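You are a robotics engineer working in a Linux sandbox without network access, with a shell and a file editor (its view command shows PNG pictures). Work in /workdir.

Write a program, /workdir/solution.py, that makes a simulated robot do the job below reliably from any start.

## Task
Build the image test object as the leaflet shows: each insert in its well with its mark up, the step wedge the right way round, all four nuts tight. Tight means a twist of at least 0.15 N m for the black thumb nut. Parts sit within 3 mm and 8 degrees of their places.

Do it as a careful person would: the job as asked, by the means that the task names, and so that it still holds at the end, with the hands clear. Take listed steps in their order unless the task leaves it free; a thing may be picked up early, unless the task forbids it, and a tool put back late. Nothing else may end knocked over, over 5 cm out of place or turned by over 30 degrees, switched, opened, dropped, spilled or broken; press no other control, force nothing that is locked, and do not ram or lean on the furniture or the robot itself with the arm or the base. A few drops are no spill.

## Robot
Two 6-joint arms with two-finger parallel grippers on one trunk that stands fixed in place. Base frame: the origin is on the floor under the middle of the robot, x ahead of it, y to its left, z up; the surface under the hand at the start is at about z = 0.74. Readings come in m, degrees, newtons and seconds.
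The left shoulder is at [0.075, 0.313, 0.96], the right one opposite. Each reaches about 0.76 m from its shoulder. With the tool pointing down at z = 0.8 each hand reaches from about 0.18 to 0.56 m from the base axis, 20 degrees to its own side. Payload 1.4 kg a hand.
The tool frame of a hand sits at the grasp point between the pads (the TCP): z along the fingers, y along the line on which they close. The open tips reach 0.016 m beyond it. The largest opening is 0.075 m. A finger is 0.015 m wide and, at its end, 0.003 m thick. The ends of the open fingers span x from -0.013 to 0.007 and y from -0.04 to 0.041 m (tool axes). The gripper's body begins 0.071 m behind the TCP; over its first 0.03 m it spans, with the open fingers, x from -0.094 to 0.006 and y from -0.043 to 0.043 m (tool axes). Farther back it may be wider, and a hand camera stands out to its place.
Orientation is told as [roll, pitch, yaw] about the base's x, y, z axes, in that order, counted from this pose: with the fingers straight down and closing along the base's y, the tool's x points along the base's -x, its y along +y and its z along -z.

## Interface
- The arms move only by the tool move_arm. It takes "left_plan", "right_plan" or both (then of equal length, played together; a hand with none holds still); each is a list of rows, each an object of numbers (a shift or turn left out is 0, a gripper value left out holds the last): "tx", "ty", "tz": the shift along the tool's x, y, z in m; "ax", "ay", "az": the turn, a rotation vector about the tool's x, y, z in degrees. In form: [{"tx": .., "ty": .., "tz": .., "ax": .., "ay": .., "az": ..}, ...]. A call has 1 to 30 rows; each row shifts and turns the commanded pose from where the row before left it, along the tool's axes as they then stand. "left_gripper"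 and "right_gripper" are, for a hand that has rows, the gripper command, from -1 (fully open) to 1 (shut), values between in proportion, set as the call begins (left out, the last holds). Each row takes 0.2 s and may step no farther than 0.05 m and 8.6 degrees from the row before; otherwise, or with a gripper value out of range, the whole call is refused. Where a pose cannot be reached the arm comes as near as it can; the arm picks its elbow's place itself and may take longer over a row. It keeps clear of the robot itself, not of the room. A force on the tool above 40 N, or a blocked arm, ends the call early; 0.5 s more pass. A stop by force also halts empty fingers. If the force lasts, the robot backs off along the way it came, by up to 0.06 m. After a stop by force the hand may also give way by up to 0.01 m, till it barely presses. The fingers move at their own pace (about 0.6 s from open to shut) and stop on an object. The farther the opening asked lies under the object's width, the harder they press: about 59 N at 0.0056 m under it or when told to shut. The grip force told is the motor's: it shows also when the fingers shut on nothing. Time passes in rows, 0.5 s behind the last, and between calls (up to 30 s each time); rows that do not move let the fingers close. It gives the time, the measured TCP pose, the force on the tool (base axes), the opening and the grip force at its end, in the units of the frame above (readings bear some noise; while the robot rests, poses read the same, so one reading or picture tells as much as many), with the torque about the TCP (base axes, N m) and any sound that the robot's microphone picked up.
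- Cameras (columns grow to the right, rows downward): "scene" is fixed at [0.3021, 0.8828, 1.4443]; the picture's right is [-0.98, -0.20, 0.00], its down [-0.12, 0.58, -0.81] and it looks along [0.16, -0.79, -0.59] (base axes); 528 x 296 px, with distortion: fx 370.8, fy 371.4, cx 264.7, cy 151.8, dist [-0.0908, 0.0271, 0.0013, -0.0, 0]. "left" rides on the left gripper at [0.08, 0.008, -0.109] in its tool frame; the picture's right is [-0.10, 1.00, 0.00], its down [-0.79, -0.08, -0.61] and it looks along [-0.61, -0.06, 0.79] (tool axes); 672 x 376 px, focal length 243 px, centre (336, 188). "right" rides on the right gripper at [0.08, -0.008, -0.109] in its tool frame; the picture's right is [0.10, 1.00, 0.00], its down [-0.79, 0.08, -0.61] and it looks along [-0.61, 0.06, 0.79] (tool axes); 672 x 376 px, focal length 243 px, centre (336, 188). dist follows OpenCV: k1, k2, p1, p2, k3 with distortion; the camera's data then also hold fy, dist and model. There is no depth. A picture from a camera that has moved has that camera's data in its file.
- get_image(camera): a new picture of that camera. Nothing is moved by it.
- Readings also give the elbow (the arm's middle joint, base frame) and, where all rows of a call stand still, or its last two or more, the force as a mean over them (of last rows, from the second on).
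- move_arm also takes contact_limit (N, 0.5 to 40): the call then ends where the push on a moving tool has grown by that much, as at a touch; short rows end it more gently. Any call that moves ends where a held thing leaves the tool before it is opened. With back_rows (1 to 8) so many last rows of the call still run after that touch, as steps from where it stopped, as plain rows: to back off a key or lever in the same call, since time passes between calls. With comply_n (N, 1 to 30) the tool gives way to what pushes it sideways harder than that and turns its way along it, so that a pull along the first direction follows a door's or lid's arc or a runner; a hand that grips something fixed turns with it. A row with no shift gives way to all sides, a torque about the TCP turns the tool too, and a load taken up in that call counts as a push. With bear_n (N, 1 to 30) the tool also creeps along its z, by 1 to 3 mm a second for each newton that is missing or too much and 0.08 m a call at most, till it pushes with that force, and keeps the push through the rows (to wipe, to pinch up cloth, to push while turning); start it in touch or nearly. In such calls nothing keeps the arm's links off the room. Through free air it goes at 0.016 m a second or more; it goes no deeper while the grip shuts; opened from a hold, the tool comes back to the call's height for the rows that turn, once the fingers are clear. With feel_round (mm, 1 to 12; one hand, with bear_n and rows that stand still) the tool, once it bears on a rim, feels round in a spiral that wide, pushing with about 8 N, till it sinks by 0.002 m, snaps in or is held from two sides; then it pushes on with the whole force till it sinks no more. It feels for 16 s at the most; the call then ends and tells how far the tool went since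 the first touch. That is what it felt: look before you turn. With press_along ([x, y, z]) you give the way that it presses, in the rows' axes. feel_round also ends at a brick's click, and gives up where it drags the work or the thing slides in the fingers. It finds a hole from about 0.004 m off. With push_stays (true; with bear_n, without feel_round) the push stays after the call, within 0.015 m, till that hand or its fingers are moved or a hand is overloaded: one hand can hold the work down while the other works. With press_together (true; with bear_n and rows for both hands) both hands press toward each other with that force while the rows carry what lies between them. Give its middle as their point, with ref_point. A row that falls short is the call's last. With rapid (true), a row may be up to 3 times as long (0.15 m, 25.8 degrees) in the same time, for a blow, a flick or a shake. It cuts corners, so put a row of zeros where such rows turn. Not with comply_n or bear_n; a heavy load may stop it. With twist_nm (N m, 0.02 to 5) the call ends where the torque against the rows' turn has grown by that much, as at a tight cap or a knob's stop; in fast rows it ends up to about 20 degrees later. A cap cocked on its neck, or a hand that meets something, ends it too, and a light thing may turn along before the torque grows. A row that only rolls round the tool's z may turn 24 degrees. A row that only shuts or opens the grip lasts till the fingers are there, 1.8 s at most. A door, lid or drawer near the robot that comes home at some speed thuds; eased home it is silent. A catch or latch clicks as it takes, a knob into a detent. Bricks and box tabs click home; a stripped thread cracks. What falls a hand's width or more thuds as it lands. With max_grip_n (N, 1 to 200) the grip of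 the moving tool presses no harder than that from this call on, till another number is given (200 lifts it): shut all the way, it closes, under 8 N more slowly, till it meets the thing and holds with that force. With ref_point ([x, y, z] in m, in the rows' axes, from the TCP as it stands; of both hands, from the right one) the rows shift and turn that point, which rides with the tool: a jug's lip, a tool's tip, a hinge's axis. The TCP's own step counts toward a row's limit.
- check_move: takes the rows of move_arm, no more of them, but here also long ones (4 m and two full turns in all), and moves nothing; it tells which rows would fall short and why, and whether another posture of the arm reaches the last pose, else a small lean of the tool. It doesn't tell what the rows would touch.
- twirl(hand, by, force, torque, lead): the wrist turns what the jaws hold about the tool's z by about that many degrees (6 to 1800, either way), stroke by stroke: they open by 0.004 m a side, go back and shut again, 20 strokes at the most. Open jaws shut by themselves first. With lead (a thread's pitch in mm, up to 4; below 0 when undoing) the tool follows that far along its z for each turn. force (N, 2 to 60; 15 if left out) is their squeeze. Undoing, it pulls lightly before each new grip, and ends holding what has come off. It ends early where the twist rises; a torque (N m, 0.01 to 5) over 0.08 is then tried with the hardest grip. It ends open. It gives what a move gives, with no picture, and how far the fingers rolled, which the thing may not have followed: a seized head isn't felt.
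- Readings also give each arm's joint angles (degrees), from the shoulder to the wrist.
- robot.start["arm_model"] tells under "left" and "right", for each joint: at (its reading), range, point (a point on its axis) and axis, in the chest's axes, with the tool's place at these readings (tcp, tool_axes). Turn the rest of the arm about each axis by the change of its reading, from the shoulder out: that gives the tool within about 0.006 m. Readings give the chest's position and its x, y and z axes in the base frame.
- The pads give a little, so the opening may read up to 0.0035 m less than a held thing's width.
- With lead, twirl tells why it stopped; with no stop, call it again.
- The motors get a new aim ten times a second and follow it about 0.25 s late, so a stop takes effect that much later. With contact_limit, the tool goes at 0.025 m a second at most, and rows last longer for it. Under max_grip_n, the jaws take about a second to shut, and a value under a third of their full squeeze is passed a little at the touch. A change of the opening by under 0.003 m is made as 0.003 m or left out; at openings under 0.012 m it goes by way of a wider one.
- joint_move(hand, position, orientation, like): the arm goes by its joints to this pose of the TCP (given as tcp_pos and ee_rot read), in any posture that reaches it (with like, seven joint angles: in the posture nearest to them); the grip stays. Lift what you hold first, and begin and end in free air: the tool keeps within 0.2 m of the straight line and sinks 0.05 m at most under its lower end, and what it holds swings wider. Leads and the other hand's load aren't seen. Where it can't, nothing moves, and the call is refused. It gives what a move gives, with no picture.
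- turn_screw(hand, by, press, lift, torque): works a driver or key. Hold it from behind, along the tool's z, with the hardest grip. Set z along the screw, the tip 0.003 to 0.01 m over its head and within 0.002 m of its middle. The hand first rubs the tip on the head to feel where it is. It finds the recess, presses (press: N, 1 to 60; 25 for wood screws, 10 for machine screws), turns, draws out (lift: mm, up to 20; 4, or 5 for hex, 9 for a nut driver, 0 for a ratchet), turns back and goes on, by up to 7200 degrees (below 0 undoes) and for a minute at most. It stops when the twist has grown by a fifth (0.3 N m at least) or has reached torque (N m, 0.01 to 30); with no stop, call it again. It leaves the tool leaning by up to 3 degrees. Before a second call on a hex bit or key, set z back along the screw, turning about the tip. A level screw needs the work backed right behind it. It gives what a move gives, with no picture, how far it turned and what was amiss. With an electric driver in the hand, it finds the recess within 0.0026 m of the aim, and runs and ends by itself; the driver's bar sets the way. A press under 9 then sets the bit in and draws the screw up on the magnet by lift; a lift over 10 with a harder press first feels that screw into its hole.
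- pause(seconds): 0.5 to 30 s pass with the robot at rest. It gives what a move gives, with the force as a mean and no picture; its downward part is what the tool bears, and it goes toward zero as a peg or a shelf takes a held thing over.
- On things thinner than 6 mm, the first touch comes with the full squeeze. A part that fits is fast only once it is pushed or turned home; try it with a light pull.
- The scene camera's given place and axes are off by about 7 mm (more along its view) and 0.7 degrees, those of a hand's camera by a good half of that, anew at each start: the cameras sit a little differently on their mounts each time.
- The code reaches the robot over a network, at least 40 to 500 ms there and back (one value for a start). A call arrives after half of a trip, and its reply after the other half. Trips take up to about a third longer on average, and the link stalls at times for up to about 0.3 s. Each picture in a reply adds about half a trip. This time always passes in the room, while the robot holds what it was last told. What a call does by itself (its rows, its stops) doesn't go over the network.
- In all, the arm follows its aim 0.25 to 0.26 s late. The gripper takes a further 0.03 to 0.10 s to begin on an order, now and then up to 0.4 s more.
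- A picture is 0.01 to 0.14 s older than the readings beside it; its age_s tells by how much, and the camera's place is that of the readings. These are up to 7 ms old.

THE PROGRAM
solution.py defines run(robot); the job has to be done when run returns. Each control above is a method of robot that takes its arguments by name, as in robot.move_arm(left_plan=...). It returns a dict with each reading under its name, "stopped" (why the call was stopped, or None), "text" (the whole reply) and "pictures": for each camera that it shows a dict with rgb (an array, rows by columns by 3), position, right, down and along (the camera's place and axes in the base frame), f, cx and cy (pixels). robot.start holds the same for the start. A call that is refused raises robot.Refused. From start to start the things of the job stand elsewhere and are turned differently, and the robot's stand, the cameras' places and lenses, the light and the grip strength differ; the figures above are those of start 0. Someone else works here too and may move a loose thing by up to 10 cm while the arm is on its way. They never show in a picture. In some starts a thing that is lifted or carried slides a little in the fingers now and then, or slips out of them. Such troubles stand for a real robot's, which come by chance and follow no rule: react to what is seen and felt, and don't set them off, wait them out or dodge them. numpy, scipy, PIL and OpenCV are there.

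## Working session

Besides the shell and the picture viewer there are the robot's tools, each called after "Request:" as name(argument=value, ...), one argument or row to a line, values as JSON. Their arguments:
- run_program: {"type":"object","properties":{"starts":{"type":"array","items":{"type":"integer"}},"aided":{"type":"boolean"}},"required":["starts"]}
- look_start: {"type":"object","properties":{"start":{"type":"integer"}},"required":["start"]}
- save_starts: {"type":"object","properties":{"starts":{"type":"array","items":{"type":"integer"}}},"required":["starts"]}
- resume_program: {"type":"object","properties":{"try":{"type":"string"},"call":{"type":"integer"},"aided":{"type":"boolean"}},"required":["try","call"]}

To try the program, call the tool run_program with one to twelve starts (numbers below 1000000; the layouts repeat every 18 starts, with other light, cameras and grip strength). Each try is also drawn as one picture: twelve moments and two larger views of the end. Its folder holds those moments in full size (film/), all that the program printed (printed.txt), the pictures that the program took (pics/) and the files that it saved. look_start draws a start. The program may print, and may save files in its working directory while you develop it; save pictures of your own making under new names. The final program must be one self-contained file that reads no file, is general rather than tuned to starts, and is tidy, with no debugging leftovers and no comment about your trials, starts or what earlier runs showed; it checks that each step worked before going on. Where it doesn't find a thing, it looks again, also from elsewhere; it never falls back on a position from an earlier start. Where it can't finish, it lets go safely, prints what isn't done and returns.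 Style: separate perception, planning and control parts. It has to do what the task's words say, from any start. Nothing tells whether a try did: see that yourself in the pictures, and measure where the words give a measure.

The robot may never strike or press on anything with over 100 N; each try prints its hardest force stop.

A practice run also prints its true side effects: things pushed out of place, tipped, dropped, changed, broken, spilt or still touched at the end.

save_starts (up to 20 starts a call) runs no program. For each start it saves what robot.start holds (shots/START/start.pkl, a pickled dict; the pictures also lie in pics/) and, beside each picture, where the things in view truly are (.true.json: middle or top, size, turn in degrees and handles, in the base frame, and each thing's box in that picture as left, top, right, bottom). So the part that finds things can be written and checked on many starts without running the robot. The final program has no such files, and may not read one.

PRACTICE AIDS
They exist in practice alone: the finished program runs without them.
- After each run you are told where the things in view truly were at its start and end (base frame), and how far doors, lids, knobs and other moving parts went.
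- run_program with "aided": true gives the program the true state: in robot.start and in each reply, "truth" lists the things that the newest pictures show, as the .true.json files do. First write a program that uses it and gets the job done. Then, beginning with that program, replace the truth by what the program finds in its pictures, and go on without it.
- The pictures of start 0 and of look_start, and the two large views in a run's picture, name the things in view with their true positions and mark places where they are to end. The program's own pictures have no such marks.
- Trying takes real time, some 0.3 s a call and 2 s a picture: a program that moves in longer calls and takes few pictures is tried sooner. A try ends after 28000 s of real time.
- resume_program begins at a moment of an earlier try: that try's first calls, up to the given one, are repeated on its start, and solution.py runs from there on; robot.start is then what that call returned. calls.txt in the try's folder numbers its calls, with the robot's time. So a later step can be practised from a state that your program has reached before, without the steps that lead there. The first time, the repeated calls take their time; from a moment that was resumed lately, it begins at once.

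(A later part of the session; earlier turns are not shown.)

```bash
cd /workdir && cat src/i_job.py
```

```text
from h_arm import *
# ----------------------------------------------------------------------------
# Control: the job
# ----------------------------------------------------------------------------

TOUR = [(75, 0.19, 0), (25, 0.15, 0), (10, 0.16, 35), (-25, 0.2, 0), (-75, 0.17, 0)]
SURVEY = [(0.3, 0.1, 0.27, 0), (0.3, 0.33, 0.25, 0), (0.48, 0.27, 0.22, 55), (0.6, 0.37, 0.2, 0),
          (0.6, 0.17, 0.2, 0), (0.48, 0.27, 0.22, -55)]
OVER_STUDS = STUD_HEIGHT + 0.008
CLEAR_HEIGHT = PLATE_TOP + 0.07
SEATED = 0.0025
NUT_GRIP, TIGHT = 25, 0.27


class Job:
    """Builds the test object. toured holds where the plate lay when each arm was last calibrated."""

    def __init__(self, robot):
        self.arms = {arm.model: arm for arm in (Arm(robot, "right"), Arm(robot, "left"))}
        self.bench, self.toured, self.done, self.active = Bench(), {}, [], None

    # Looking around

    def park(self, arm):
        if np.abs(arm.joints - PARK).max() > 5:
            arm.travel(PARK, self.bench.blocks())

    def use(self, arm):
        """Gets the other arm out of the way, and this one calibrated where the plate now lies."""
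        for other in self.arms.values():
            if other is not arm:
                self.park(other)
        self.active = arm
        if plate_shift(self.toured[arm], self.bench.plate) > 0.06:
            self.tour(arm)
        return arm

    def look_at(self, arm, target, height, swing, tilt=0):
        """A view of target; None if the arm cannot give one."""
        blocks = self.bench.blocks()
        joints = viewpoint(arm.model, blocks, target, height, swing, tilt)
        if joints is None:
            return None
        arm.travel(joints, blocks, None if arm.held else OPEN)
        return arm.find_held(arm.look()) if arm.held else arm.look()

    def tour(self, arm):
        """Calibrates an arm by views of the plate from several sides, and returns these.

        The other arm's tour tells where the plate lies, unless it has moved since.
        """
        bench, model = self.bench, arm.model
        anchor = next((plate for other, plate in self.toured.items()
                       if other is not arm and plate_shift(plate, bench.plate) < 0.06), None)
        for _ in range(3):
            sightings, views = [], []
            model.tours.append(sightings)
            for swing, height, tilt in TOUR:
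                view = self.look_at(arm, bench.plate[:3, 3], height, swing, tilt)
                fit = view and bench.track_plate(view)
                if fit:
                    sightings.append((arm.joints, inverse(view.camera) @ fit.pose, fit.deviation))
                    bench.plate = model.calibrate(anchor)
                    views.append(view)
            if len(views) > 2 and model.misfit < 1.6:
                break
            model.tours.pop()
            anchor = None
        else:
            raise Setback(f"the {arm.hand} arm could not be calibrated")
        for view, (joints, _, _) in zip(views, sightings):
            view.camera = model.camera(joints)
        self.toured[arm] = bench.plate
        return views

    def survey(self, arm):
        views = [self.look_at(arm, np.array([x, arm.model.side * y, TABLE]), height, swing)
                 for x, y, height, swing in SURVEY]
        return list(filter(None, views))

    def get_bearings(self):
        bench, views = self.bench, []
        for arm, other in itertools.permutations(self.arms.values()):
            self.park(other)
            self.active = arm
            for swing in (30, -10, 60):
                arm.travel(viewpoint(arm.model, bench.blocks(), WORK_CENTRE, 0.27, swing), bench.blocks())
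                if arm.tune_camera() and bench.track_plate(arm.look(), 0.2):
                    break
            else:
                raise Setback("the pink plate was not found")
            views += self.tour(arm) + self.survey(arm)
        for view in views:
            bench.ground.add(view)
        bench.ground.clear(bench.plate)
        bench.observe(views)
        for kind in KINDS:
            self.search(kind, next((part.pose[:3, 3] for part in bench.likeliest(kind)), WORK_CENTRE))

    def find_plate(self, arm):
        """Finds the plate from where the hand is, or else from elsewhere; tells whether it lies as it did."""
        bench, before, joints = self.bench, self.bench.plate, arm.joints
        if not bench.track_plate(arm.find_held(arm.look()) if arm.held else arm.look()):
            views = (self.look_at(arm, before[:3, 3], 0.22, swing) for swing in (0, 50, -50))
            if not any(view and bench.track_plate(view) for view in views):
                raise Setback("the pink plate was lost from sight")
            arm.travel(joints, bench.blocks())
        return plate_shift(before, bench.plate) < 0.012

    def approach(self, arm, goal, width=None):
        """Goes to the tool pose that goal gives over the plate, and follows the plate if it has moved."""
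        for _ in range(3):
            arm.travel(goal(), self.bench.blocks(), width)
            if self.find_plate(arm):
                return
        raise Setback("the pink plate does not lie still")

    # The plate

    def bring_plate(self):
        """Slides the plate to where the arms reach all its seats."""
        for _ in range(5):
            places = plate_route(self.bench, self.arms)
            choice = places and choose_haul(self.bench, self.arms, places)
            if not choice:
                return
            model, hold, plates = choice
            self.haul(self.use(self.arms[model]), hold, plates)

    def haul(self, arm, hold, plates):
        """Takes the plate by the web between two wells, bears some of its weight and slides it."""
        bench, opening, planned = self.bench, WEB.width + 0.017, self.bench.plate
        self.approach(arm, lambda: shifted(bench.plate @ hold, UP * (OVER_STUDS + WELL_DEPTH)), opening)
        arm.slide(shifted(bench.plate @ hold, UP * 0.016), free=True)
        if not self.find_plate(arm) or plate_shift(planned, bench.plate) > 0.02:
            raise Setback("the pink plate has moved")
        arm.slide(shifted(bench.plate @ hold, UP * 0.014), bench.plate @ hold, pace=0.005)
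        arm.close(40)
        if not arm.holds(WEB):
            raise Setback("the fingers missed the wells")
        start = bench.plate @ hold
        tools = [shifted(plate @ hold, UP * (bench.plate[2, 3] - PLATE_TOP)) for plate in plates]
        steps = np.diff([tool[:3, 3] for tool in [start] + tools], axis=0)
        pushes = 3.5 * UP + 2.5 * steps / np.maximum(np.linalg.norm(steps, axis=1, keepdims=True), 0.003)
        try:
            arm.trace(tools, push=pushes, relax=False)
        finally:
            arm.release(opening)
            bench.plate = levelled(arm.tool @ inverse(hold), PLATE_TOP)
            arm.slide(shifted(arm.tool, UP * 0.06), pace=0.02)
            self.find_plate(arm)

    # Taking and putting

    def plan(self, parts, seat):
        """The first of some parts that can be taken, and how: the arm, the opening, the grasp, and
        where to set the part down if it cannot go straight to its seat."""
        for room, part in itertools.product((TAKING, TAKING / 2), parts):
            choice = (choose_righting(self.bench, self.arms, part, room) if part.fallen
                      else choose_grasp(self.bench, self.arms, part, seat, room))
            if choice:
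                return part, self.arms[choice[0]], part.kind.width + room, *choice[1:]
        for part in parts:
            part.doubt()
        raise Setback(f"no {seat.kind.name} can be reached" if parts else f"no {seat.kind.name} was found")

    def take(self, seat):
        """Picks up a part for a seat. Returns the arm, and where to set the part down if it must be."""
        bench, kind = self.bench, seat.kind
        parts = sorted(bench.likeliest(kind), key=lambda part: apart(part.pose, bench.plate))
        for _ in range(4):
            part, arm, opening, grasp, spot = self.plan(parts, seat)
            planned, over = part.pose, UP * headroom(kind, part.pose, part.pose @ grasp)
            self.use(arm).travel(shifted(planned @ grasp, over + 0.012 * UP), bench.blocks(), opening)
            if not bench.confirm(arm.look(), part):
                part.evidence = 0
                raise Setback(f"the {kind.name} is not where it was")
            if apart(part.pose, planned) < 0.013 and np.linalg.norm(difference(part.pose, planned)[3:]) < 10:
                break
        else:
            raise Setback(f"the {kind.name} does not lie still")
        tool = part.pose @ grasp
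        arm.slide(shifted(tool, over + 0.008 * UP), tool, pace=0.008, free=True)
        arm.close()
        if not arm.holds(kind):
            part.evidence = 0
            raise Setback(f"the fingers missed the {kind.name}")
        arm.held, arm.grip = part, inverse(arm.tool) @ part.pose
        arm.grip[1, 3] = -arm.grip[1, 2] * (kind.grip + 0.005 - kind.height / 2)
        bench.parts.remove(part)
        return arm, spot

    def let_go(self, arm):
        """Opens the fingers a little and lifts them clear of the part, which it returns."""
        part, kind, frame = arm.held, arm.held.kind, arm.tool @ arm.grip
        part.pose, part.views = kind.settled(frame), []
        arm.release(kind.width + LEAVING)
        arm.slide(shifted(arm.tool, UP * (headroom(kind, frame, arm.tool) + 0.018)), pace=0.015)
        return part

    def set_down(self, arm, spot):
        """Sets the held part on the table."""
        arm.travel(shifted(spot @ inverse(arm.grip), UP * 0.015), self.bench.blocks())
        arm.slide(shifted(spot @ inverse(arm.grip), -0.003 * UP), pace=0.006)
        self.bench.parts.append(self.let_go(arm))

    def seated_tool(self, arm, seat):
        """The tool's pose with the held part home in a seat."""
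        bench, kind = self.bench, seat.kind
        frame, choices = bench.plate @ seat.frame, spins(kind)
        if kind is NUT:
            yaw = stroke(arm.model, frame, bench.blocks())[1]
            choices = [yaw - bearing(inverse(arm.grip)[:3, 1]) + 90]
        spin = choose_spin(arm.model, kind, arm.grip, frame, bench.blocks(), choices)
        if spin is None:
            raise Setback(f"the {kind.name} cannot be put in as it is held")
        return lambda rise=0.0: shifted(spun(bench.plate @ seat.frame, spin) @ inverse(arm.grip), rise * UP)

    def put(self, arm, seat):
        """Lowers the held part into its seat; tells whether it went in."""
        kind, tool = seat.kind, self.seated_tool(arm, seat)
        high = OVER_STUDS - seat.frame[2, 3] + kind.height / 2
        for _ in range(3):
            self.approach(arm, lambda: tool(high))
            arm.slide(tool(seat.depth + 0.007), tool(seat.depth + 0.004), free=True)
            if (self.screw if kind is NUT else self.sink)(arm, seat, tool):
                return True
        return False

    def sink(self, arm, seat, tool):
        """Goes down, feels round where the part meets a rim, and goes home once the part is in."""
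        def rise():
            return arm.tool[2, 3] - tool()[2, 3]

        arm.slide(tool(seat.depth + 0.001), tool(seat.depth - 0.013), pace=0.005)
        if rise() > seat.depth - 0.005:
            arm.lower_held(np.clip(rise() - seat.depth, -0.004, 0.004))
            arm.trace([shifted(tool(seat.depth - 0.008), 0.006 * share * heading(1440 * share))
                       for share in np.linspace(0, 1, 30)])
        if rise() > seat.depth - 0.004:
            return False
        if rise() > 0.001:
            arm.slide(shifted(arm.tool, -UP * (rise() + 0.004)), pace=0.008)
        return rise() < 0.004

    def screw(self, arm, seat, tool):
        """Sets the held nut on its stud and gives it a first turn; tells whether the thread holds it."""
        frame = self.bench.plate @ seat.frame
        _, first, last = stroke(arm.model, frame, self.bench.blocks())
        arm.slide(tool(seat.depth + 0.001), tool(seat.depth - 0.007), pace=0.004)
        arm.lower_held(np.clip(arm.tool[2, 3] - tool(seat.depth - 0.0007)[2, 3], -0.004, 0.004))
        down = tool(seat.depth - 0.008)
        arm.trace([shifted(down, 0.004 * math.sin(math.pi * share) * heading(1080 * share))
                   for share in np.linspace(0, 1, 20)])
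        arm.trace(rolls(down, frame, last - first), rapid=True)
        before = arm.tool
        arm.slide(shifted(before, 0.012 * UP), pace=0.006)
        threaded = arm.tool[2, 3] - before[2, 3] < 0.0055
        if threaded:
            arm.slide(before)
        return threaded

    def measure(self, arm, seat):
        """How far a seat's part stands above its place; None if it does not show there.

        Looks from elsewhere unless the part is plainly home.
        """
        bench, heights = self.bench, []
        for swing in (None, 40, -40):
            view = arm.look() if swing is None else self.look_at(arm, (bench.plate @ seat.frame)[:3, 3], 0.15, swing)
            height = bench.height_in_seat(view, seat) if view and bench.track_plate(view) else None
            if height is not None and height > -0.0035:
                heights.append(height)
                if height < SEATED:
                    break
        return min(heights, default=None)

    # The nuts

    def is_tight(self, arm, frame):
        """Twists the nut, gripped hard, through the soft wrist; tells whether it stands that."""
        arm.close(200)
        for step in range(10):
            arm.trace([rolls(arm.tool, frame, -min(2 + step / 2, 3.5))[-1]] * 2, relax=False)
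            if arm.twist() > TIGHT:
                return True
        return False

    def run_down(self, arm, seat):
        """Turns a nut that is on its stud, stroke by stroke; tells whether it got tight."""
        bench, opening = self.bench, NUT.width + 0.016

        def tool(yaw, rise=0.0):
            return bench.plate @ seat.frame @ pose(rise * UP) @ grasp_pose(NUT, yaw, 0)

        _, first, last = stroke(arm.model, bench.plate @ seat.frame, bench.blocks())
        self.approach(arm, lambda: tool(first, 0.028), opening)
        arm.slide(tool(first, 0.024), tool(first), free=True)
        frame = bench.plate @ seat.frame
        for _ in range(16):
            arm.close(NUT_GRIP)
            if not arm.holds(NUT):
                return False
            try:
                arm.trace(rolls(tool(first), frame, last - first), rapid=True, relax=False, twist_nm=TIGHT)
            except Setback:
                return arm.holds(NUT) and self.is_tight(arm, frame)
            arm.trace([arm.tool] + rolls(tool(last), frame, first - last), width=opening, rapid=True, relax=False)
        return False

    def tighten(self, seat):
        """Tightens the nut on a stud, with the arm at work unless the other does it much more easily."""
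        frame, blocks = self.bench.plate @ seat.frame, self.bench.blocks()
        arm = self.use(self.arms[min(self.arms, key=lambda model: stroke(model, frame, blocks)[0]
                                     - (model is self.active.model))])
        tight = self.run_down(arm, seat)
        arm.release(NUT.width + 0.016)
        arm.slide(shifted(arm.tool, UP * 0.03), pace=0.015)
        height = self.measure(arm, seat)
        if height is None:
            self.bench.filled.remove(seat)
            raise Setback("the nut is not on its stud")
        if not tight or height > SEATED:
            raise Setback("the nut is not tight yet")

    # Setbacks

    def search(self, kind, near):
        """Looks for parts of a kind till none is missing: around a point, then all over the table."""
        bench, arms = self.bench, sorted(self.arms.values(), key=lambda arm: arm.model.distance(near))
        stops = [(arms[0], near * (1, 1, 0) + UP * TABLE, 0.19, swing) for swing in (0, 60, -60)]
        stops += [(arm, np.array([x, arm.model.side * y, TABLE]), height - 0.03, swing + 20)
                  for arm in arms for x, y, height, swing in SURVEY]
        for arm, target, height, swing in stops:
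            if len(bench.likeliest(kind)) == bench.missing(kind):
                return
            view = self.look_at(self.use(arm), target, height, swing)
            if view:
                bench.track_plate(view)
                bench.observe([view], fallen=True)

    def free_hand(self, arm):
        """Sets down what the fingers still hold, and lifts them clear."""
        bench = self.bench
        if arm.held and arm.holds(arm.held.kind):
            kind = arm.held.kind
            frame = kind.settled(arm.tool @ arm.grip)
            hands = [(arm.model, 180 - lean_of(arm.tool))]
            for spot, spin in itertools.product(itertools.islice(free_spots(bench, kind, hands, [frame[:3, 3]]), 8),
                                                (0, 45, -45, 90, -90)):
                goal = kind.resting(spun(spot, spin) @ pose(rotation=frame[:3, :3]), TABLE)
                if effort(arm.model, goal @ inverse(arm.grip), kind.width + LEAVING, bench.blocks()) < math.inf:
                    return self.set_down(arm, goal)
            raise Setback(f"there is no room to set the {kind.name} down")
        arm.release(min(arm.width + LEAVING, OPEN))
        if arm.tool[2, 3] < CLEAR_HEIGHT:
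            arm.slide(shifted(arm.tool, UP * (CLEAR_HEIGHT - arm.tool[2, 3])))

    # The steps

    def fill(self, seat, near):
        """Does the next thing for a seat. near is where the last attempt went wrong, if it did."""
        bench, kind = self.bench, seat.kind
        if near is not None or not bench.likeliest(kind):
            self.search(kind, WORK_CENTRE if near is None else near)
        if not bench.filled:
            self.bring_plate()
        arm, spot = self.take(seat)
        if spot is not None:
            return self.set_down(arm, spot)
        if not self.put(arm, seat):
            raise Setback(f"the {kind.name} did not go in")
        self.let_go(arm)
        bench.filled.append(seat)
        if kind is not NUT:
            height = self.measure(arm, seat)
            if height is None or height > SEATED:
                bench.filled.remove(seat)
                raise Setback(f"the {kind.name} is not in its seat")

    def complete(self, seat):
        """Works on a seat till it is done, and recovers from setbacks."""
        near = None
        for _ in range(14):
            try:
                if near is not None:
                    self.free_hand(self.active)
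                if seat not in self.bench.filled:
                    self.fill(seat, near)
                near = None
                if seat in self.bench.filled:
                    if seat.kind is NUT:
                        self.tighten(seat)
                    return self.done.append(seat)
            except Setback as setback:
                print(f"Trying again: {setback}.")
                near = self.active.tool[:3, 3]
        raise Setback(f"the {seat.kind.name} could not be put in")

    def withdraw(self):
        """Lets go safely and takes both hands away."""
        for step, arm in itertools.product((self.free_hand, self.park), self.arms.values()):
            with contextlib.suppress(Setback):
                step(arm)

    def steps(self):
        return [self.get_bearings] + [functools.partial(self.complete, seat) for seat in self.bench.seats]


def run(robot):
    job = Job(robot)
    try:
        for step in job.steps():
            step()
    except Setback as setback:
        print(f"Giving up: {setback}.")
    finally:
        job.withdraw()
    left = [seat.kind.name for seat in job.bench.seats if seat not in job.done]
    print(f"Not done: {', '.join(left)}." if left else "The test object is built and its nuts are tight.")
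```

```bash
cd /workdir && cat src/a_geom.py src/b_edges.py src/c_plate.py
```

```text
import contextlib
import copy
import functools
import itertools
import math

import cv2
import numpy as np
from scipy.linalg import block_diag
from scipy.optimize import least_squares

# ----------------------------------------------------------------------------
# Geometry and kinematics (metres, degrees, 4x4 poses)
# ----------------------------------------------------------------------------

UP = np.array([0.0, 0.0, 1.0])
TOOL_DOWN = np.diag([-1.0, 1.0, -1.0])
JOINTS = [0, 1, 3, 4, 5, 6]


def turn(vector):
    """Rotation matrix of a rotation vector in degrees."""
    return cv2.Rodrigues(np.radians(np.asarray(vector, float)))[0]


def turn_of(matrix):
    """Rotation vector, in degrees, of a rotation matrix."""
    skew = 0.5 * np.array([matrix[2, 1] - matrix[1, 2], matrix[0, 2] - matrix[2, 0],
                           matrix[1, 0] - matrix[0, 1]])
    sine, cosine = np.linalg.norm(skew), 0.5 * (np.trace(matrix) - 1)
    if cosine < -0.9:
        return np.degrees(cv2.Rodrigues(np.ascontiguousarray(matrix))[0].ravel())
    return np.degrees(skew * (math.atan2(sine, cosine) / sine if sine > 1e-9 else 1.0))


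def pose(position=(0, 0, 0), rotation=None):
    out = np.eye(4)
    out[:3, 3] = position
    if rotation is not None:
        out[:3, :3] = rotation
    return out


def flat_pose(x, y, z, yaw):
    return pose((x, y, z), turn((0, 0, yaw)))


def tool_pose(position, yaw=0.0, tilt=0.0):
    """Fingers down, camera looking along yaw, finger tips swung forward by tilt."""
    return pose(position, turn((0, 0, yaw)) @ turn((0, -tilt, 0)) @ TOOL_DOWN)


def lying_pose(position, yaw):
    """A frame whose z lies level and points along yaw."""
    return pose(position, turn((0, 0, yaw)) @ turn((0, 90, 0)))


def overturned(frame):
    return frame @ pose(rotation=turn((180, 0, 0)))


def levelled(frame, height):
    return flat_pose(*frame[:2, 3], height, yaw_of(frame))


def spun(frame, angle):
    """The frame turned about its own z."""
    return frame @ flat_pose(0, 0, 0, angle)


def inverse(frame):
    return pose(-frame[:3, :3].T @ frame[:3, 3], frame[:3, :3].T)


def apply(frame, points):
    return np.asarray(points, float) @ frame[:3, :3].T + frame[:3, 3]


def shifted(frame, shift):
    return pose(frame[:3, 3] + shift, frame[:3, :3])


def nudged(frame, step):
    """The frame shifted by step[:3] and turned about its own origin by step[3:]."""
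    return pose(frame[:3, 3] + step[:3], turn(step[3:6]) @ frame[:3, :3])


def difference(goal, frame):
    """The step that nudges frame onto goal."""
    return np.r_[goal[:3, 3] - frame[:3, 3], turn_of(goal[:3, :3] @ frame[:3, :3].T)]


def yaw_of(frame):
    return math.degrees(math.atan2(frame[1, 0], frame[0, 0]))


def lean_of(frame):
    return math.degrees(math.acos(np.clip(frame[2, 2], -1, 1)))


def apart(one, other):
    """The distance between two frames, seen from above."""
    return np.linalg.norm(one[:2, 3] - other[:2, 3])


def bearing(vector):
    return math.degrees(math.atan2(vector[1], vector[0]))


def heading(yaw):
    return np.array([math.cos(math.radians(yaw)), math.sin(math.radians(yaw)), 0.0])


def wrap(angle, period=360.0):
    return (angle + period / 2) % period - period / 2


def unit(vector):
    return vector / np.maximum(np.linalg.norm(vector, axis=-1, keepdims=True), 1e-12)


def orthonormal(matrix):
    left, _, right = np.linalg.svd(matrix)
    return left @ right


def box(*axes):
    return np.array(list(itertools.product(*axes)))


def filled(corners, spacing=0.007):
    """Points all through a solid whose eight corners are in the order that box gives."""
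    points = corners.reshape(2, 2, 2, 3)
    for axis in range(3):
        first, last = np.moveaxis(points, axis, 0)
        count = math.ceil(np.linalg.norm(last - first, axis=-1).max() / spacing) + 1
        points = np.linspace(first, last, count, axis=axis)
    return points.reshape(-1, 3)


class Chain:
    """The arm as its motors read it."""

    def __init__(self, start, hand):
        model = start["arm_model"][hand]
        chest = pose(start["chest position"], orthonormal(np.array(start["chest axes"]).T))
        self.zero = np.array(model["at"])[JOINTS]
        self.limits = np.array(model["range"])[JOINTS]
        self.points = apply(chest, np.array(model["point"])[JOINTS])
        self.axes = unit(np.array(model["axis"])[JOINTS]) @ chest[:3, :3].T
        self.tool = chest @ pose(model["tcp"], orthonormal(np.array(model["tool_axes"]).T))
        self.twists = np.zeros((6, 4, 4))
        for twist, axis, point in zip(self.twists, self.axes, self.points):
            twist[:3, :3] = np.cross(np.eye(3), axis)
            twist[:3, 3] = np.cross(point, axis)
        self.twists2 = self.twists @ self.twists

    def links(self, joints):
        angles = np.radians(joints - self.zero)[:, None, None]
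        frames = np.eye(4) + np.sin(angles) * self.twists + (1 - np.cos(angles)) * self.twists2
        for i in range(1, 6):
            frames[i] = frames[i - 1] @ frames[i]
        return frames

    def forward(self, joints):
        return self.links(joints)[5] @ self.tool

    def jacobian(self, joints):
        """Tool pose and its shift (m) and turn (degrees) for a degree of each joint."""
        frames = self.links(joints)
        tool = frames[5] @ self.tool
        axes = np.einsum("ijk,ik->ij", frames[:, :3, :3], self.axes)
        points = np.einsum("ijk,ik->ij", frames[:, :3, :3], self.points) + frames[:, :3, 3]
        levers = np.radians(tool[:3, 3] - points)
        shifts = axes[:, [1, 2, 0]] * levers[:, [2, 0, 1]] - axes[:, [2, 0, 1]] * levers[:, [1, 2, 0]]
        return tool, np.vstack([shifts.T, axes.T])

    def solve(self, goal, seed):
        """Joint angles for a tool pose, near the seed; None where there are none."""
        weights = np.array([200.0, 200, 200, 1, 1, 1])
        joints = np.array(seed, float)
        for _ in range(16):
            tool, jacobian = self.jacobian(joints)
            error = difference(goal, tool) * weights
            if np.abs(error).max() < 1e-3:
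                return joints
            jacobian = jacobian * weights[:, None]
            step = np.linalg.solve(jacobian.T @ jacobian + 1e-4 * np.eye(6), jacobian.T @ error)
            joints += step * min(1.0, 20 / np.abs(step).max())
            joints[2] = max(joints[2], 15.0)
        return None
from a_geom import *
# ----------------------------------------------------------------------------
# Perception: pictures, and fitting known shapes to their edges
# ----------------------------------------------------------------------------

GAMMA = 2.6
FAINT = 0.04
EDGE_BIAS = 0.15
WHITE, BLACK, ANY = np.full(3, 1 / 3), np.full(3, -1 / 3), np.zeros(3)


class View:
    """A picture in linear light, with the pose of its camera."""

    def __init__(self, picture, camera, gains=(1, 1, 1)):
        linear = (picture["rgb"].astype(np.float32) / 255) ** GAMMA * np.float32(gains)
        self.image = cv2.GaussianBlur(linear, (0, 0), 0.7)
        self.camera = camera
        self.focal = picture["f"]
        self.centre = np.array([picture["cx"], picture["cy"]]) - 0.5
        self.hidden = np.zeros(linear.shape[:2], np.uint8)

    @property
    def eye(self):
        return self.camera[:3, 3]

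    def project(self, points):
        local = (points - self.eye) @ self.camera[:3, :3]
        return local[..., :2] / np.maximum(local[..., 2:], 1e-3) * self.focal + self.centre

    def rays(self, pixels):
        flat = (np.asarray(pixels, float) - self.centre) / self.focal
        return np.concatenate([flat, np.ones(flat.shape[:-1] + (1,))], -1) @ self.camera[:3, :3].T

    def on_level(self, pixels, height):
        rays = self.rays(pixels)
        return self.eye + rays * ((height - self.eye[2]) / np.minimum(rays[..., 2:], -1e-3))

    def without(self, solids, margin):
        """The same view with convex solids, each given by its corners, counted as hiding it."""
        mask = np.zeros_like(self.hidden)
        for corners in solids:
            corners = corners[(corners - self.eye) @ self.camera[:3, 2] > 0.02]
            if len(corners) > 2:
                hull = cv2.convexHull(np.round(self.project(corners)).astype(np.int32))
                cv2.fillConvexPoly(mask, hull, 1)
        view = copy.copy(self)
        view.hidden = self.hidden | cv2.dilate(mask, np.ones((2 * margin + 1,) * 2, np.uint8))
        return view

    def from_above(self, grid):
        """Colours at a grid of points; not a number where they are out of sight."""
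        pixels = self.project(grid)
        colours = sample(self.image, pixels)
        colours[sample(self.hidden, pixels, 1) > 0] = np.nan
        return colours


def level_grid(centre, half, cell, height):
    steps = np.arange(-round(half / cell), round(half / cell) + 1) * cell
    x, y = np.meshgrid(steps + centre[0], steps + centre[1])
    return np.dstack([x, y, np.full_like(x, height)])


def sample(image, pixels, outside=np.nan):
    grid = pixels.reshape(-1, pixels.shape[-2], 2).astype(np.float32)
    values = cv2.remap(image, grid, None, cv2.INTER_LINEAR, borderMode=cv2.BORDER_CONSTANT,
                       borderValue=(outside,) * 4)
    return values.reshape(pixels.shape[:-1] + image.shape[2:])


def edges(points, along, outward, colour):
    """Rows of edge points: place, direction, outward side, and the colour that drops outward.

    A colour of zeros stands for a change of any kind.
    """
    return np.hstack(np.broadcast_arrays(np.atleast_2d(points), along, outward, colour))


def spokes(count):
    angles = (np.arange(count) + 0.5) * 2 * math.pi / count
    return np.c_[np.cos(angles), np.sin(angles), np.zeros(count)]


def circle_edges(centre, radius, colour, count=32):
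    out = spokes(count)
    return edges(np.array(centre) + radius * out, np.cross(UP, out), out, colour)


def line_edges(start, end, outward, colour, spacing=0.003):
    start, end = np.array(start, float), np.array(end, float)
    count = max(1, round(np.linalg.norm(end - start) / spacing))
    steps = (np.arange(count)[:, None] + 0.5) / count
    return edges(start + steps * (end - start), unit(end - start), outward, colour)


def rectangle_edges(centre, half_x, half_y, colour, spacing=0.004):
    rows = []
    for sign in (1, -1):
        for out, along in (((sign * half_x, 0, 0), (0, half_y - 0.002, 0)),
                           ((0, sign * half_y, 0), (half_x - 0.002, 0, 0))):
            middle = np.add(centre, out)
            rows.append(line_edges(middle - along, middle + along, unit(np.array(out)), colour,
                                   spacing))
    return np.vstack(rows)


def cylinder_edges(eye, radius, bottom, top, fillet, colour, count=40):
    """The outline of an upright cylinder with rounded rims, as seen from eye."""
    out, rows = spokes(count), []
    facing = out @ eye > radius
    for height, side in ((bottom + fillet, -1), (top - fillet, 1)):
        rim = circle_edges(height * UP, radius - fillet, colour, count)
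        rise = eye[2] - height
        rim[:, :3] += fillet * unit(out * rise - np.outer(out @ eye - radius, UP)) * np.sign(rise)
        rows.append(rim[facing == (side * rise < 0)])
    distance = math.hypot(*eye[:2])
    for sign in (1, -1) if distance > 1.2 * radius else ():
        out = heading(bearing(eye) + sign * math.degrees(math.acos(radius / distance)))
        rows.append(line_edges(radius * out + bottom * UP, radius * out + top * UP, out, colour, 0.002))
    return np.vstack(rows)


class EdgeMatch:
    """Where the edges of a shape at a given pose are found in one view."""

    def __init__(self, view, shape, frame, reach):
        rows = shape(apply(inverse(frame), view.eye))
        points = apply(frame, rows[:, :3])
        pixels = view.project(points)
        keep = sample(view.hidden, pixels[None], 1)[0] == 0
        keep &= (points - view.eye) @ view.camera[:3, 2] > 0.03
        self.view, self.share = view, keep.mean()
        rows, points, pixels = rows[keep], points[keep], pixels[keep]
        self.local, self.normals, self.found = rows[:, :3], pixels, pixels
        self.strength = np.zeros(len(rows))
        if not len(rows):
            return
        along = view.project(points + 1e-4 * rows[:, 3:6] @ frame[:3, :3].T) - pixels
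        out = view.project(points + 1e-4 * rows[:, 6:9] @ frame[:3, :3].T) - pixels
        normals = unit(along[:, ::-1] * (1, -1))
        normals *= np.where((normals * out).sum(1) < 0, -1, 1)[:, None]
        offsets = np.arange(-reach - 1, reach + 1.01, 0.5)
        profiles = sample(view.image, pixels[:, None] + offsets[:, None] * normals[:, None])
        drops = np.nan_to_num(profiles[:, :-2] - profiles[:, 2:])
        colours = rows[:, 9:12]
        drops = np.where(colours.any(1)[:, None], np.einsum("nsc,nc->ns", drops, colours),
                         np.linalg.norm(drops, axis=2) / math.sqrt(3))
        offsets = offsets[1:-1]
        best = 1 + np.argmax((drops * np.exp(-0.5 * (offsets / reach) ** 2))[:, 1:-1], 1)
        index = np.arange(len(rows))
        before, peak, after = (drops[index, best + k] for k in (-1, 0, 1))
        bend = np.minimum(before - 2 * peak + after, -1e-9)
        shift = offsets[best] + np.clip(0.25 * (before - after) / bend, -0.5, 0.5)
        level = np.nan_to_num(profiles[index, best + 1].mean(1), nan=1.0)
        valid = (peak >= before) & (peak >= after) & np.isfinite(profiles).all((1, 2))
        self.strength = np.where(valid, peak / (level + 0.01), 0)
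        self.normals, self.found = normals, pixels + shift[:, None] * normals

    def misses(self, frame):
        """Distances in pixels from the found edges, and their slopes for a nudge of the frame."""
        view = self.view
        points = apply(frame, self.local)
        local = (points - view.eye) @ view.camera[:3, :3]
        flat = local[:, :2] / local[:, 2:]
        misses = ((flat * view.focal + view.centre - self.found) * self.normals).sum(1)
        slope = np.c_[self.normals, -(self.normals * flat).sum(1)] * view.focal / local[:, 2:]
        slope = slope @ view.camera[:3, :3].T
        return misses, np.c_[slope, np.radians(np.cross(points - frame[:3, 3], slope))]


class Fit:
    """The pose of a shape that best explains its edges in some views.

    spread holds the standard deviations of the guess (three shifts, three turns), in the axes
    of `axes`. support counts the edge points that agree with the result, and quality is their
    share of all that should show. All edges may seem shifted outward alike, by about EDGE_BIAS px.
    """

    def __init__(self, views, shape, guess, spread, reaches=(6, 4, 2.5, 2), start=None, axes=np.eye(3)):
        basis = np.kron(np.eye(2), axes)
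        prior = block_diag(basis @ np.diag(1 / np.square(spread)) @ basis.T, EDGE_BIAS ** -2)
        self.pose = guess if start is None else start
        for reach in reaches:
            matches = [EdgeMatch(view, shape, self.pose, reach) for view in views]
            trust = np.clip(np.concatenate([m.strength for m in matches]) / FAINT - 0.5, 0, 1)
            for scale in (0.5 * reach, 0.3 * reach, 0.2 * reach, 0.2 * reach):
                misses, slopes = map(np.concatenate, zip(*(m.misses(self.pose) for m in matches)))
                slopes = np.c_[slopes, np.ones(len(slopes))]
                weights = trust / (1 + (misses / scale) ** 2) / (0.3 + 0.1 * reach) ** 2
                information = slopes.T @ (slopes * weights[:, None]) + prior
                pull = prior[:, :6] @ difference(guess, self.pose) - slopes.T @ (weights * misses)
                self.pose = nudged(self.pose, np.linalg.solve(information, pull))
        self.matches, self.misses = matches, misses
        self.agree = trust * (np.abs(misses) < 0.8)
        self.support = self.agree.sum()
        self.quality = self.support / max(len(misses), 1)
        self.deviation = np.sqrt(np.diag(np.linalg.inv(information)))[:6]
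from b_edges import *
# ----------------------------------------------------------------------------
# Perception: the pink plate (+x toward its slot, +y away from its chest wall side)
# ----------------------------------------------------------------------------

TABLE = 0.74
PLATE_TOP = 0.76
PLATE_HALF = np.array([0.1, 0.0675])
PLATE_CORNERS = box(*np.outer(PLATE_HALF, (-1, 1)), (0,))
WELL_RADIUS, WELL_DEPTH = 0.0115, 0.01
WELLS = {(column, row): (-0.016 + 0.038 * column, 0.038 * row) for column in (-1, 0, 1) for row in (-1, 0, 1)}
SLOT, SLOT_HALF = (0.05925, 0.0), (0.00875, 0.03675)
STUDS = [(-0.086, -0.054), (0.086, 0.054), (-0.086, 0.054), (0.086, -0.054)]
STUD_RADIUS, STUD_HEIGHT = 0.003, 0.031
TABLE_COLOUR = np.array([0.72, 1.3, 0.98])
WORK_CENTRE = np.array([0.45, 0.0, PLATE_TOP])
PINK = (1, -0.3, 0)


def plate_shift(one, other):
    """How far the corners of the plate move between two poses."""
    return np.linalg.norm(apply(one, PLATE_CORNERS) - apply(other, PLATE_CORNERS), axis=1).max()


def colour_gains(view):
    """White balance that gives the bare table its usual colour."""
    colours = view.from_above(level_grid(WORK_CENTRE - (0.1, 0, 0), 0.2, 0.005, TABLE))
    colours = colours[np.isfinite(colours).all(2)] + 1e-3
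    shares = colours / colours.mean(1, keepdims=True)
    greenness = shares[:, 1] - shares[:, 0]
    return np.float32(TABLE_COLOUR / np.median(shares[greenness >= np.percentile(greenness, 60)], 0))


def plate_shape(seats):
    """Edges of the plate's face and of the tops of the parts in these seats, where nothing hides them."""
    hollows = np.vstack([circle_edges((*well, 0), WELL_RADIUS, PINK, 24) for well in WELLS.values()]
                        + [rectangle_edges((*SLOT, 0), *SLOT_HALF, PINK)])
    hollows[:, 6:9] *= -1
    rows = np.vstack([hollows, rectangle_edges((0, 0, 0), *PLATE_HALF, PINK)]
                     + [seat.kind.top + np.r_[seat.frame[:3, 3], np.zeros(9)] for seat in seats])
    posts = np.array([(x, y, STUD_RADIUS, STUD_HEIGHT) for x, y in STUDS]
                     + [post for seat in seats for post in seat.kind.posts(seat.frame)])
    offset, rise = posts[:, :2] - rows[:, None, :2], posts[:, 3] - rows[:, 2:3]

    def shape(eye):
        sight = eye - rows[:, :3]
        slope = (sight[:, :2] / sight[:, 2:])[:, None]
        height = np.clip((offset * slope).sum(2) / (np.square(slope).sum(2) + 1e-9), 0, rise)
        gaps = np.linalg.norm(offset - slope * height[..., None], axis=2) - posts[:, 2]
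        return rows[((gaps > 0.0015) | (rise < 0.002)).all(1)]
    return shape


def plate_template(cell, yaw, scale):
    x, y, _ = np.moveaxis(level_grid((0, 0), 0.135, cell, 0) @ turn((0, 0, yaw)) / scale, 2, 0)
    beyond = np.maximum(np.abs(x) - PLATE_HALF[0], np.abs(y) - PLATE_HALF[1])
    template = np.select([beyond < 0, beyond < 0.014], [1.0, -1.0])
    for well in WELLS.values():
        template[np.hypot(x - well[0], y - well[1]) < WELL_RADIUS] = -2
    template[(np.abs(x - SLOT[0]) < SLOT_HALF[0]) & (np.abs(y) < SLOT_HALF[1])] = -2
    return np.float32(template / scale)


def plate_guesses(view, centre, distance, yaws):
    """The likeliest poses of the plate within some distance of centre, best first."""
    cell = 0.003
    grid = level_grid(centre, distance + 0.135, cell, PLATE_TOP)
    red, green, blue = np.moveaxis(view.from_above(grid), 2, 0)
    pink = np.nan_to_num(np.tanh(((red - green) / (red + green + 0.01) - 0.07) / 0.06))
    pink[blue < 0.2 * red] = -1
    found = []
    for yaw in yaws:
        for scale in (0.9, 1.0, 1.1):
            template = plate_template(cell, yaw, scale)
            _, score, _, (column, row) = cv2.minMaxLoc(cv2.matchTemplate(pink, template, cv2.TM_CCORR))
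            middle = grid[row + len(template) // 2, column + len(template) // 2]
            found.append((score, flat_pose(*(view.eye + (middle - view.eye) / scale), yaw)))
    guesses = [guess for _, guess in sorted(found, key=lambda entry: -entry[0])[:4]]
    return guesses + [spun(guesses[0], 180)]


def fit_plate(view, seats, guesses, spread, least):
    """The best fit of the plate from some guesses; None if fewer than so many edge points show."""
    shape = plate_shape(seats)
    best = max((Fit([view], shape, guess, spread, (9, 7, 5, 4, 3, 2.5, 2, 2)) for guess in guesses),
               key=lambda fit: fit.support)
    return best if best.support > least and best.quality > 0.55 else None
```

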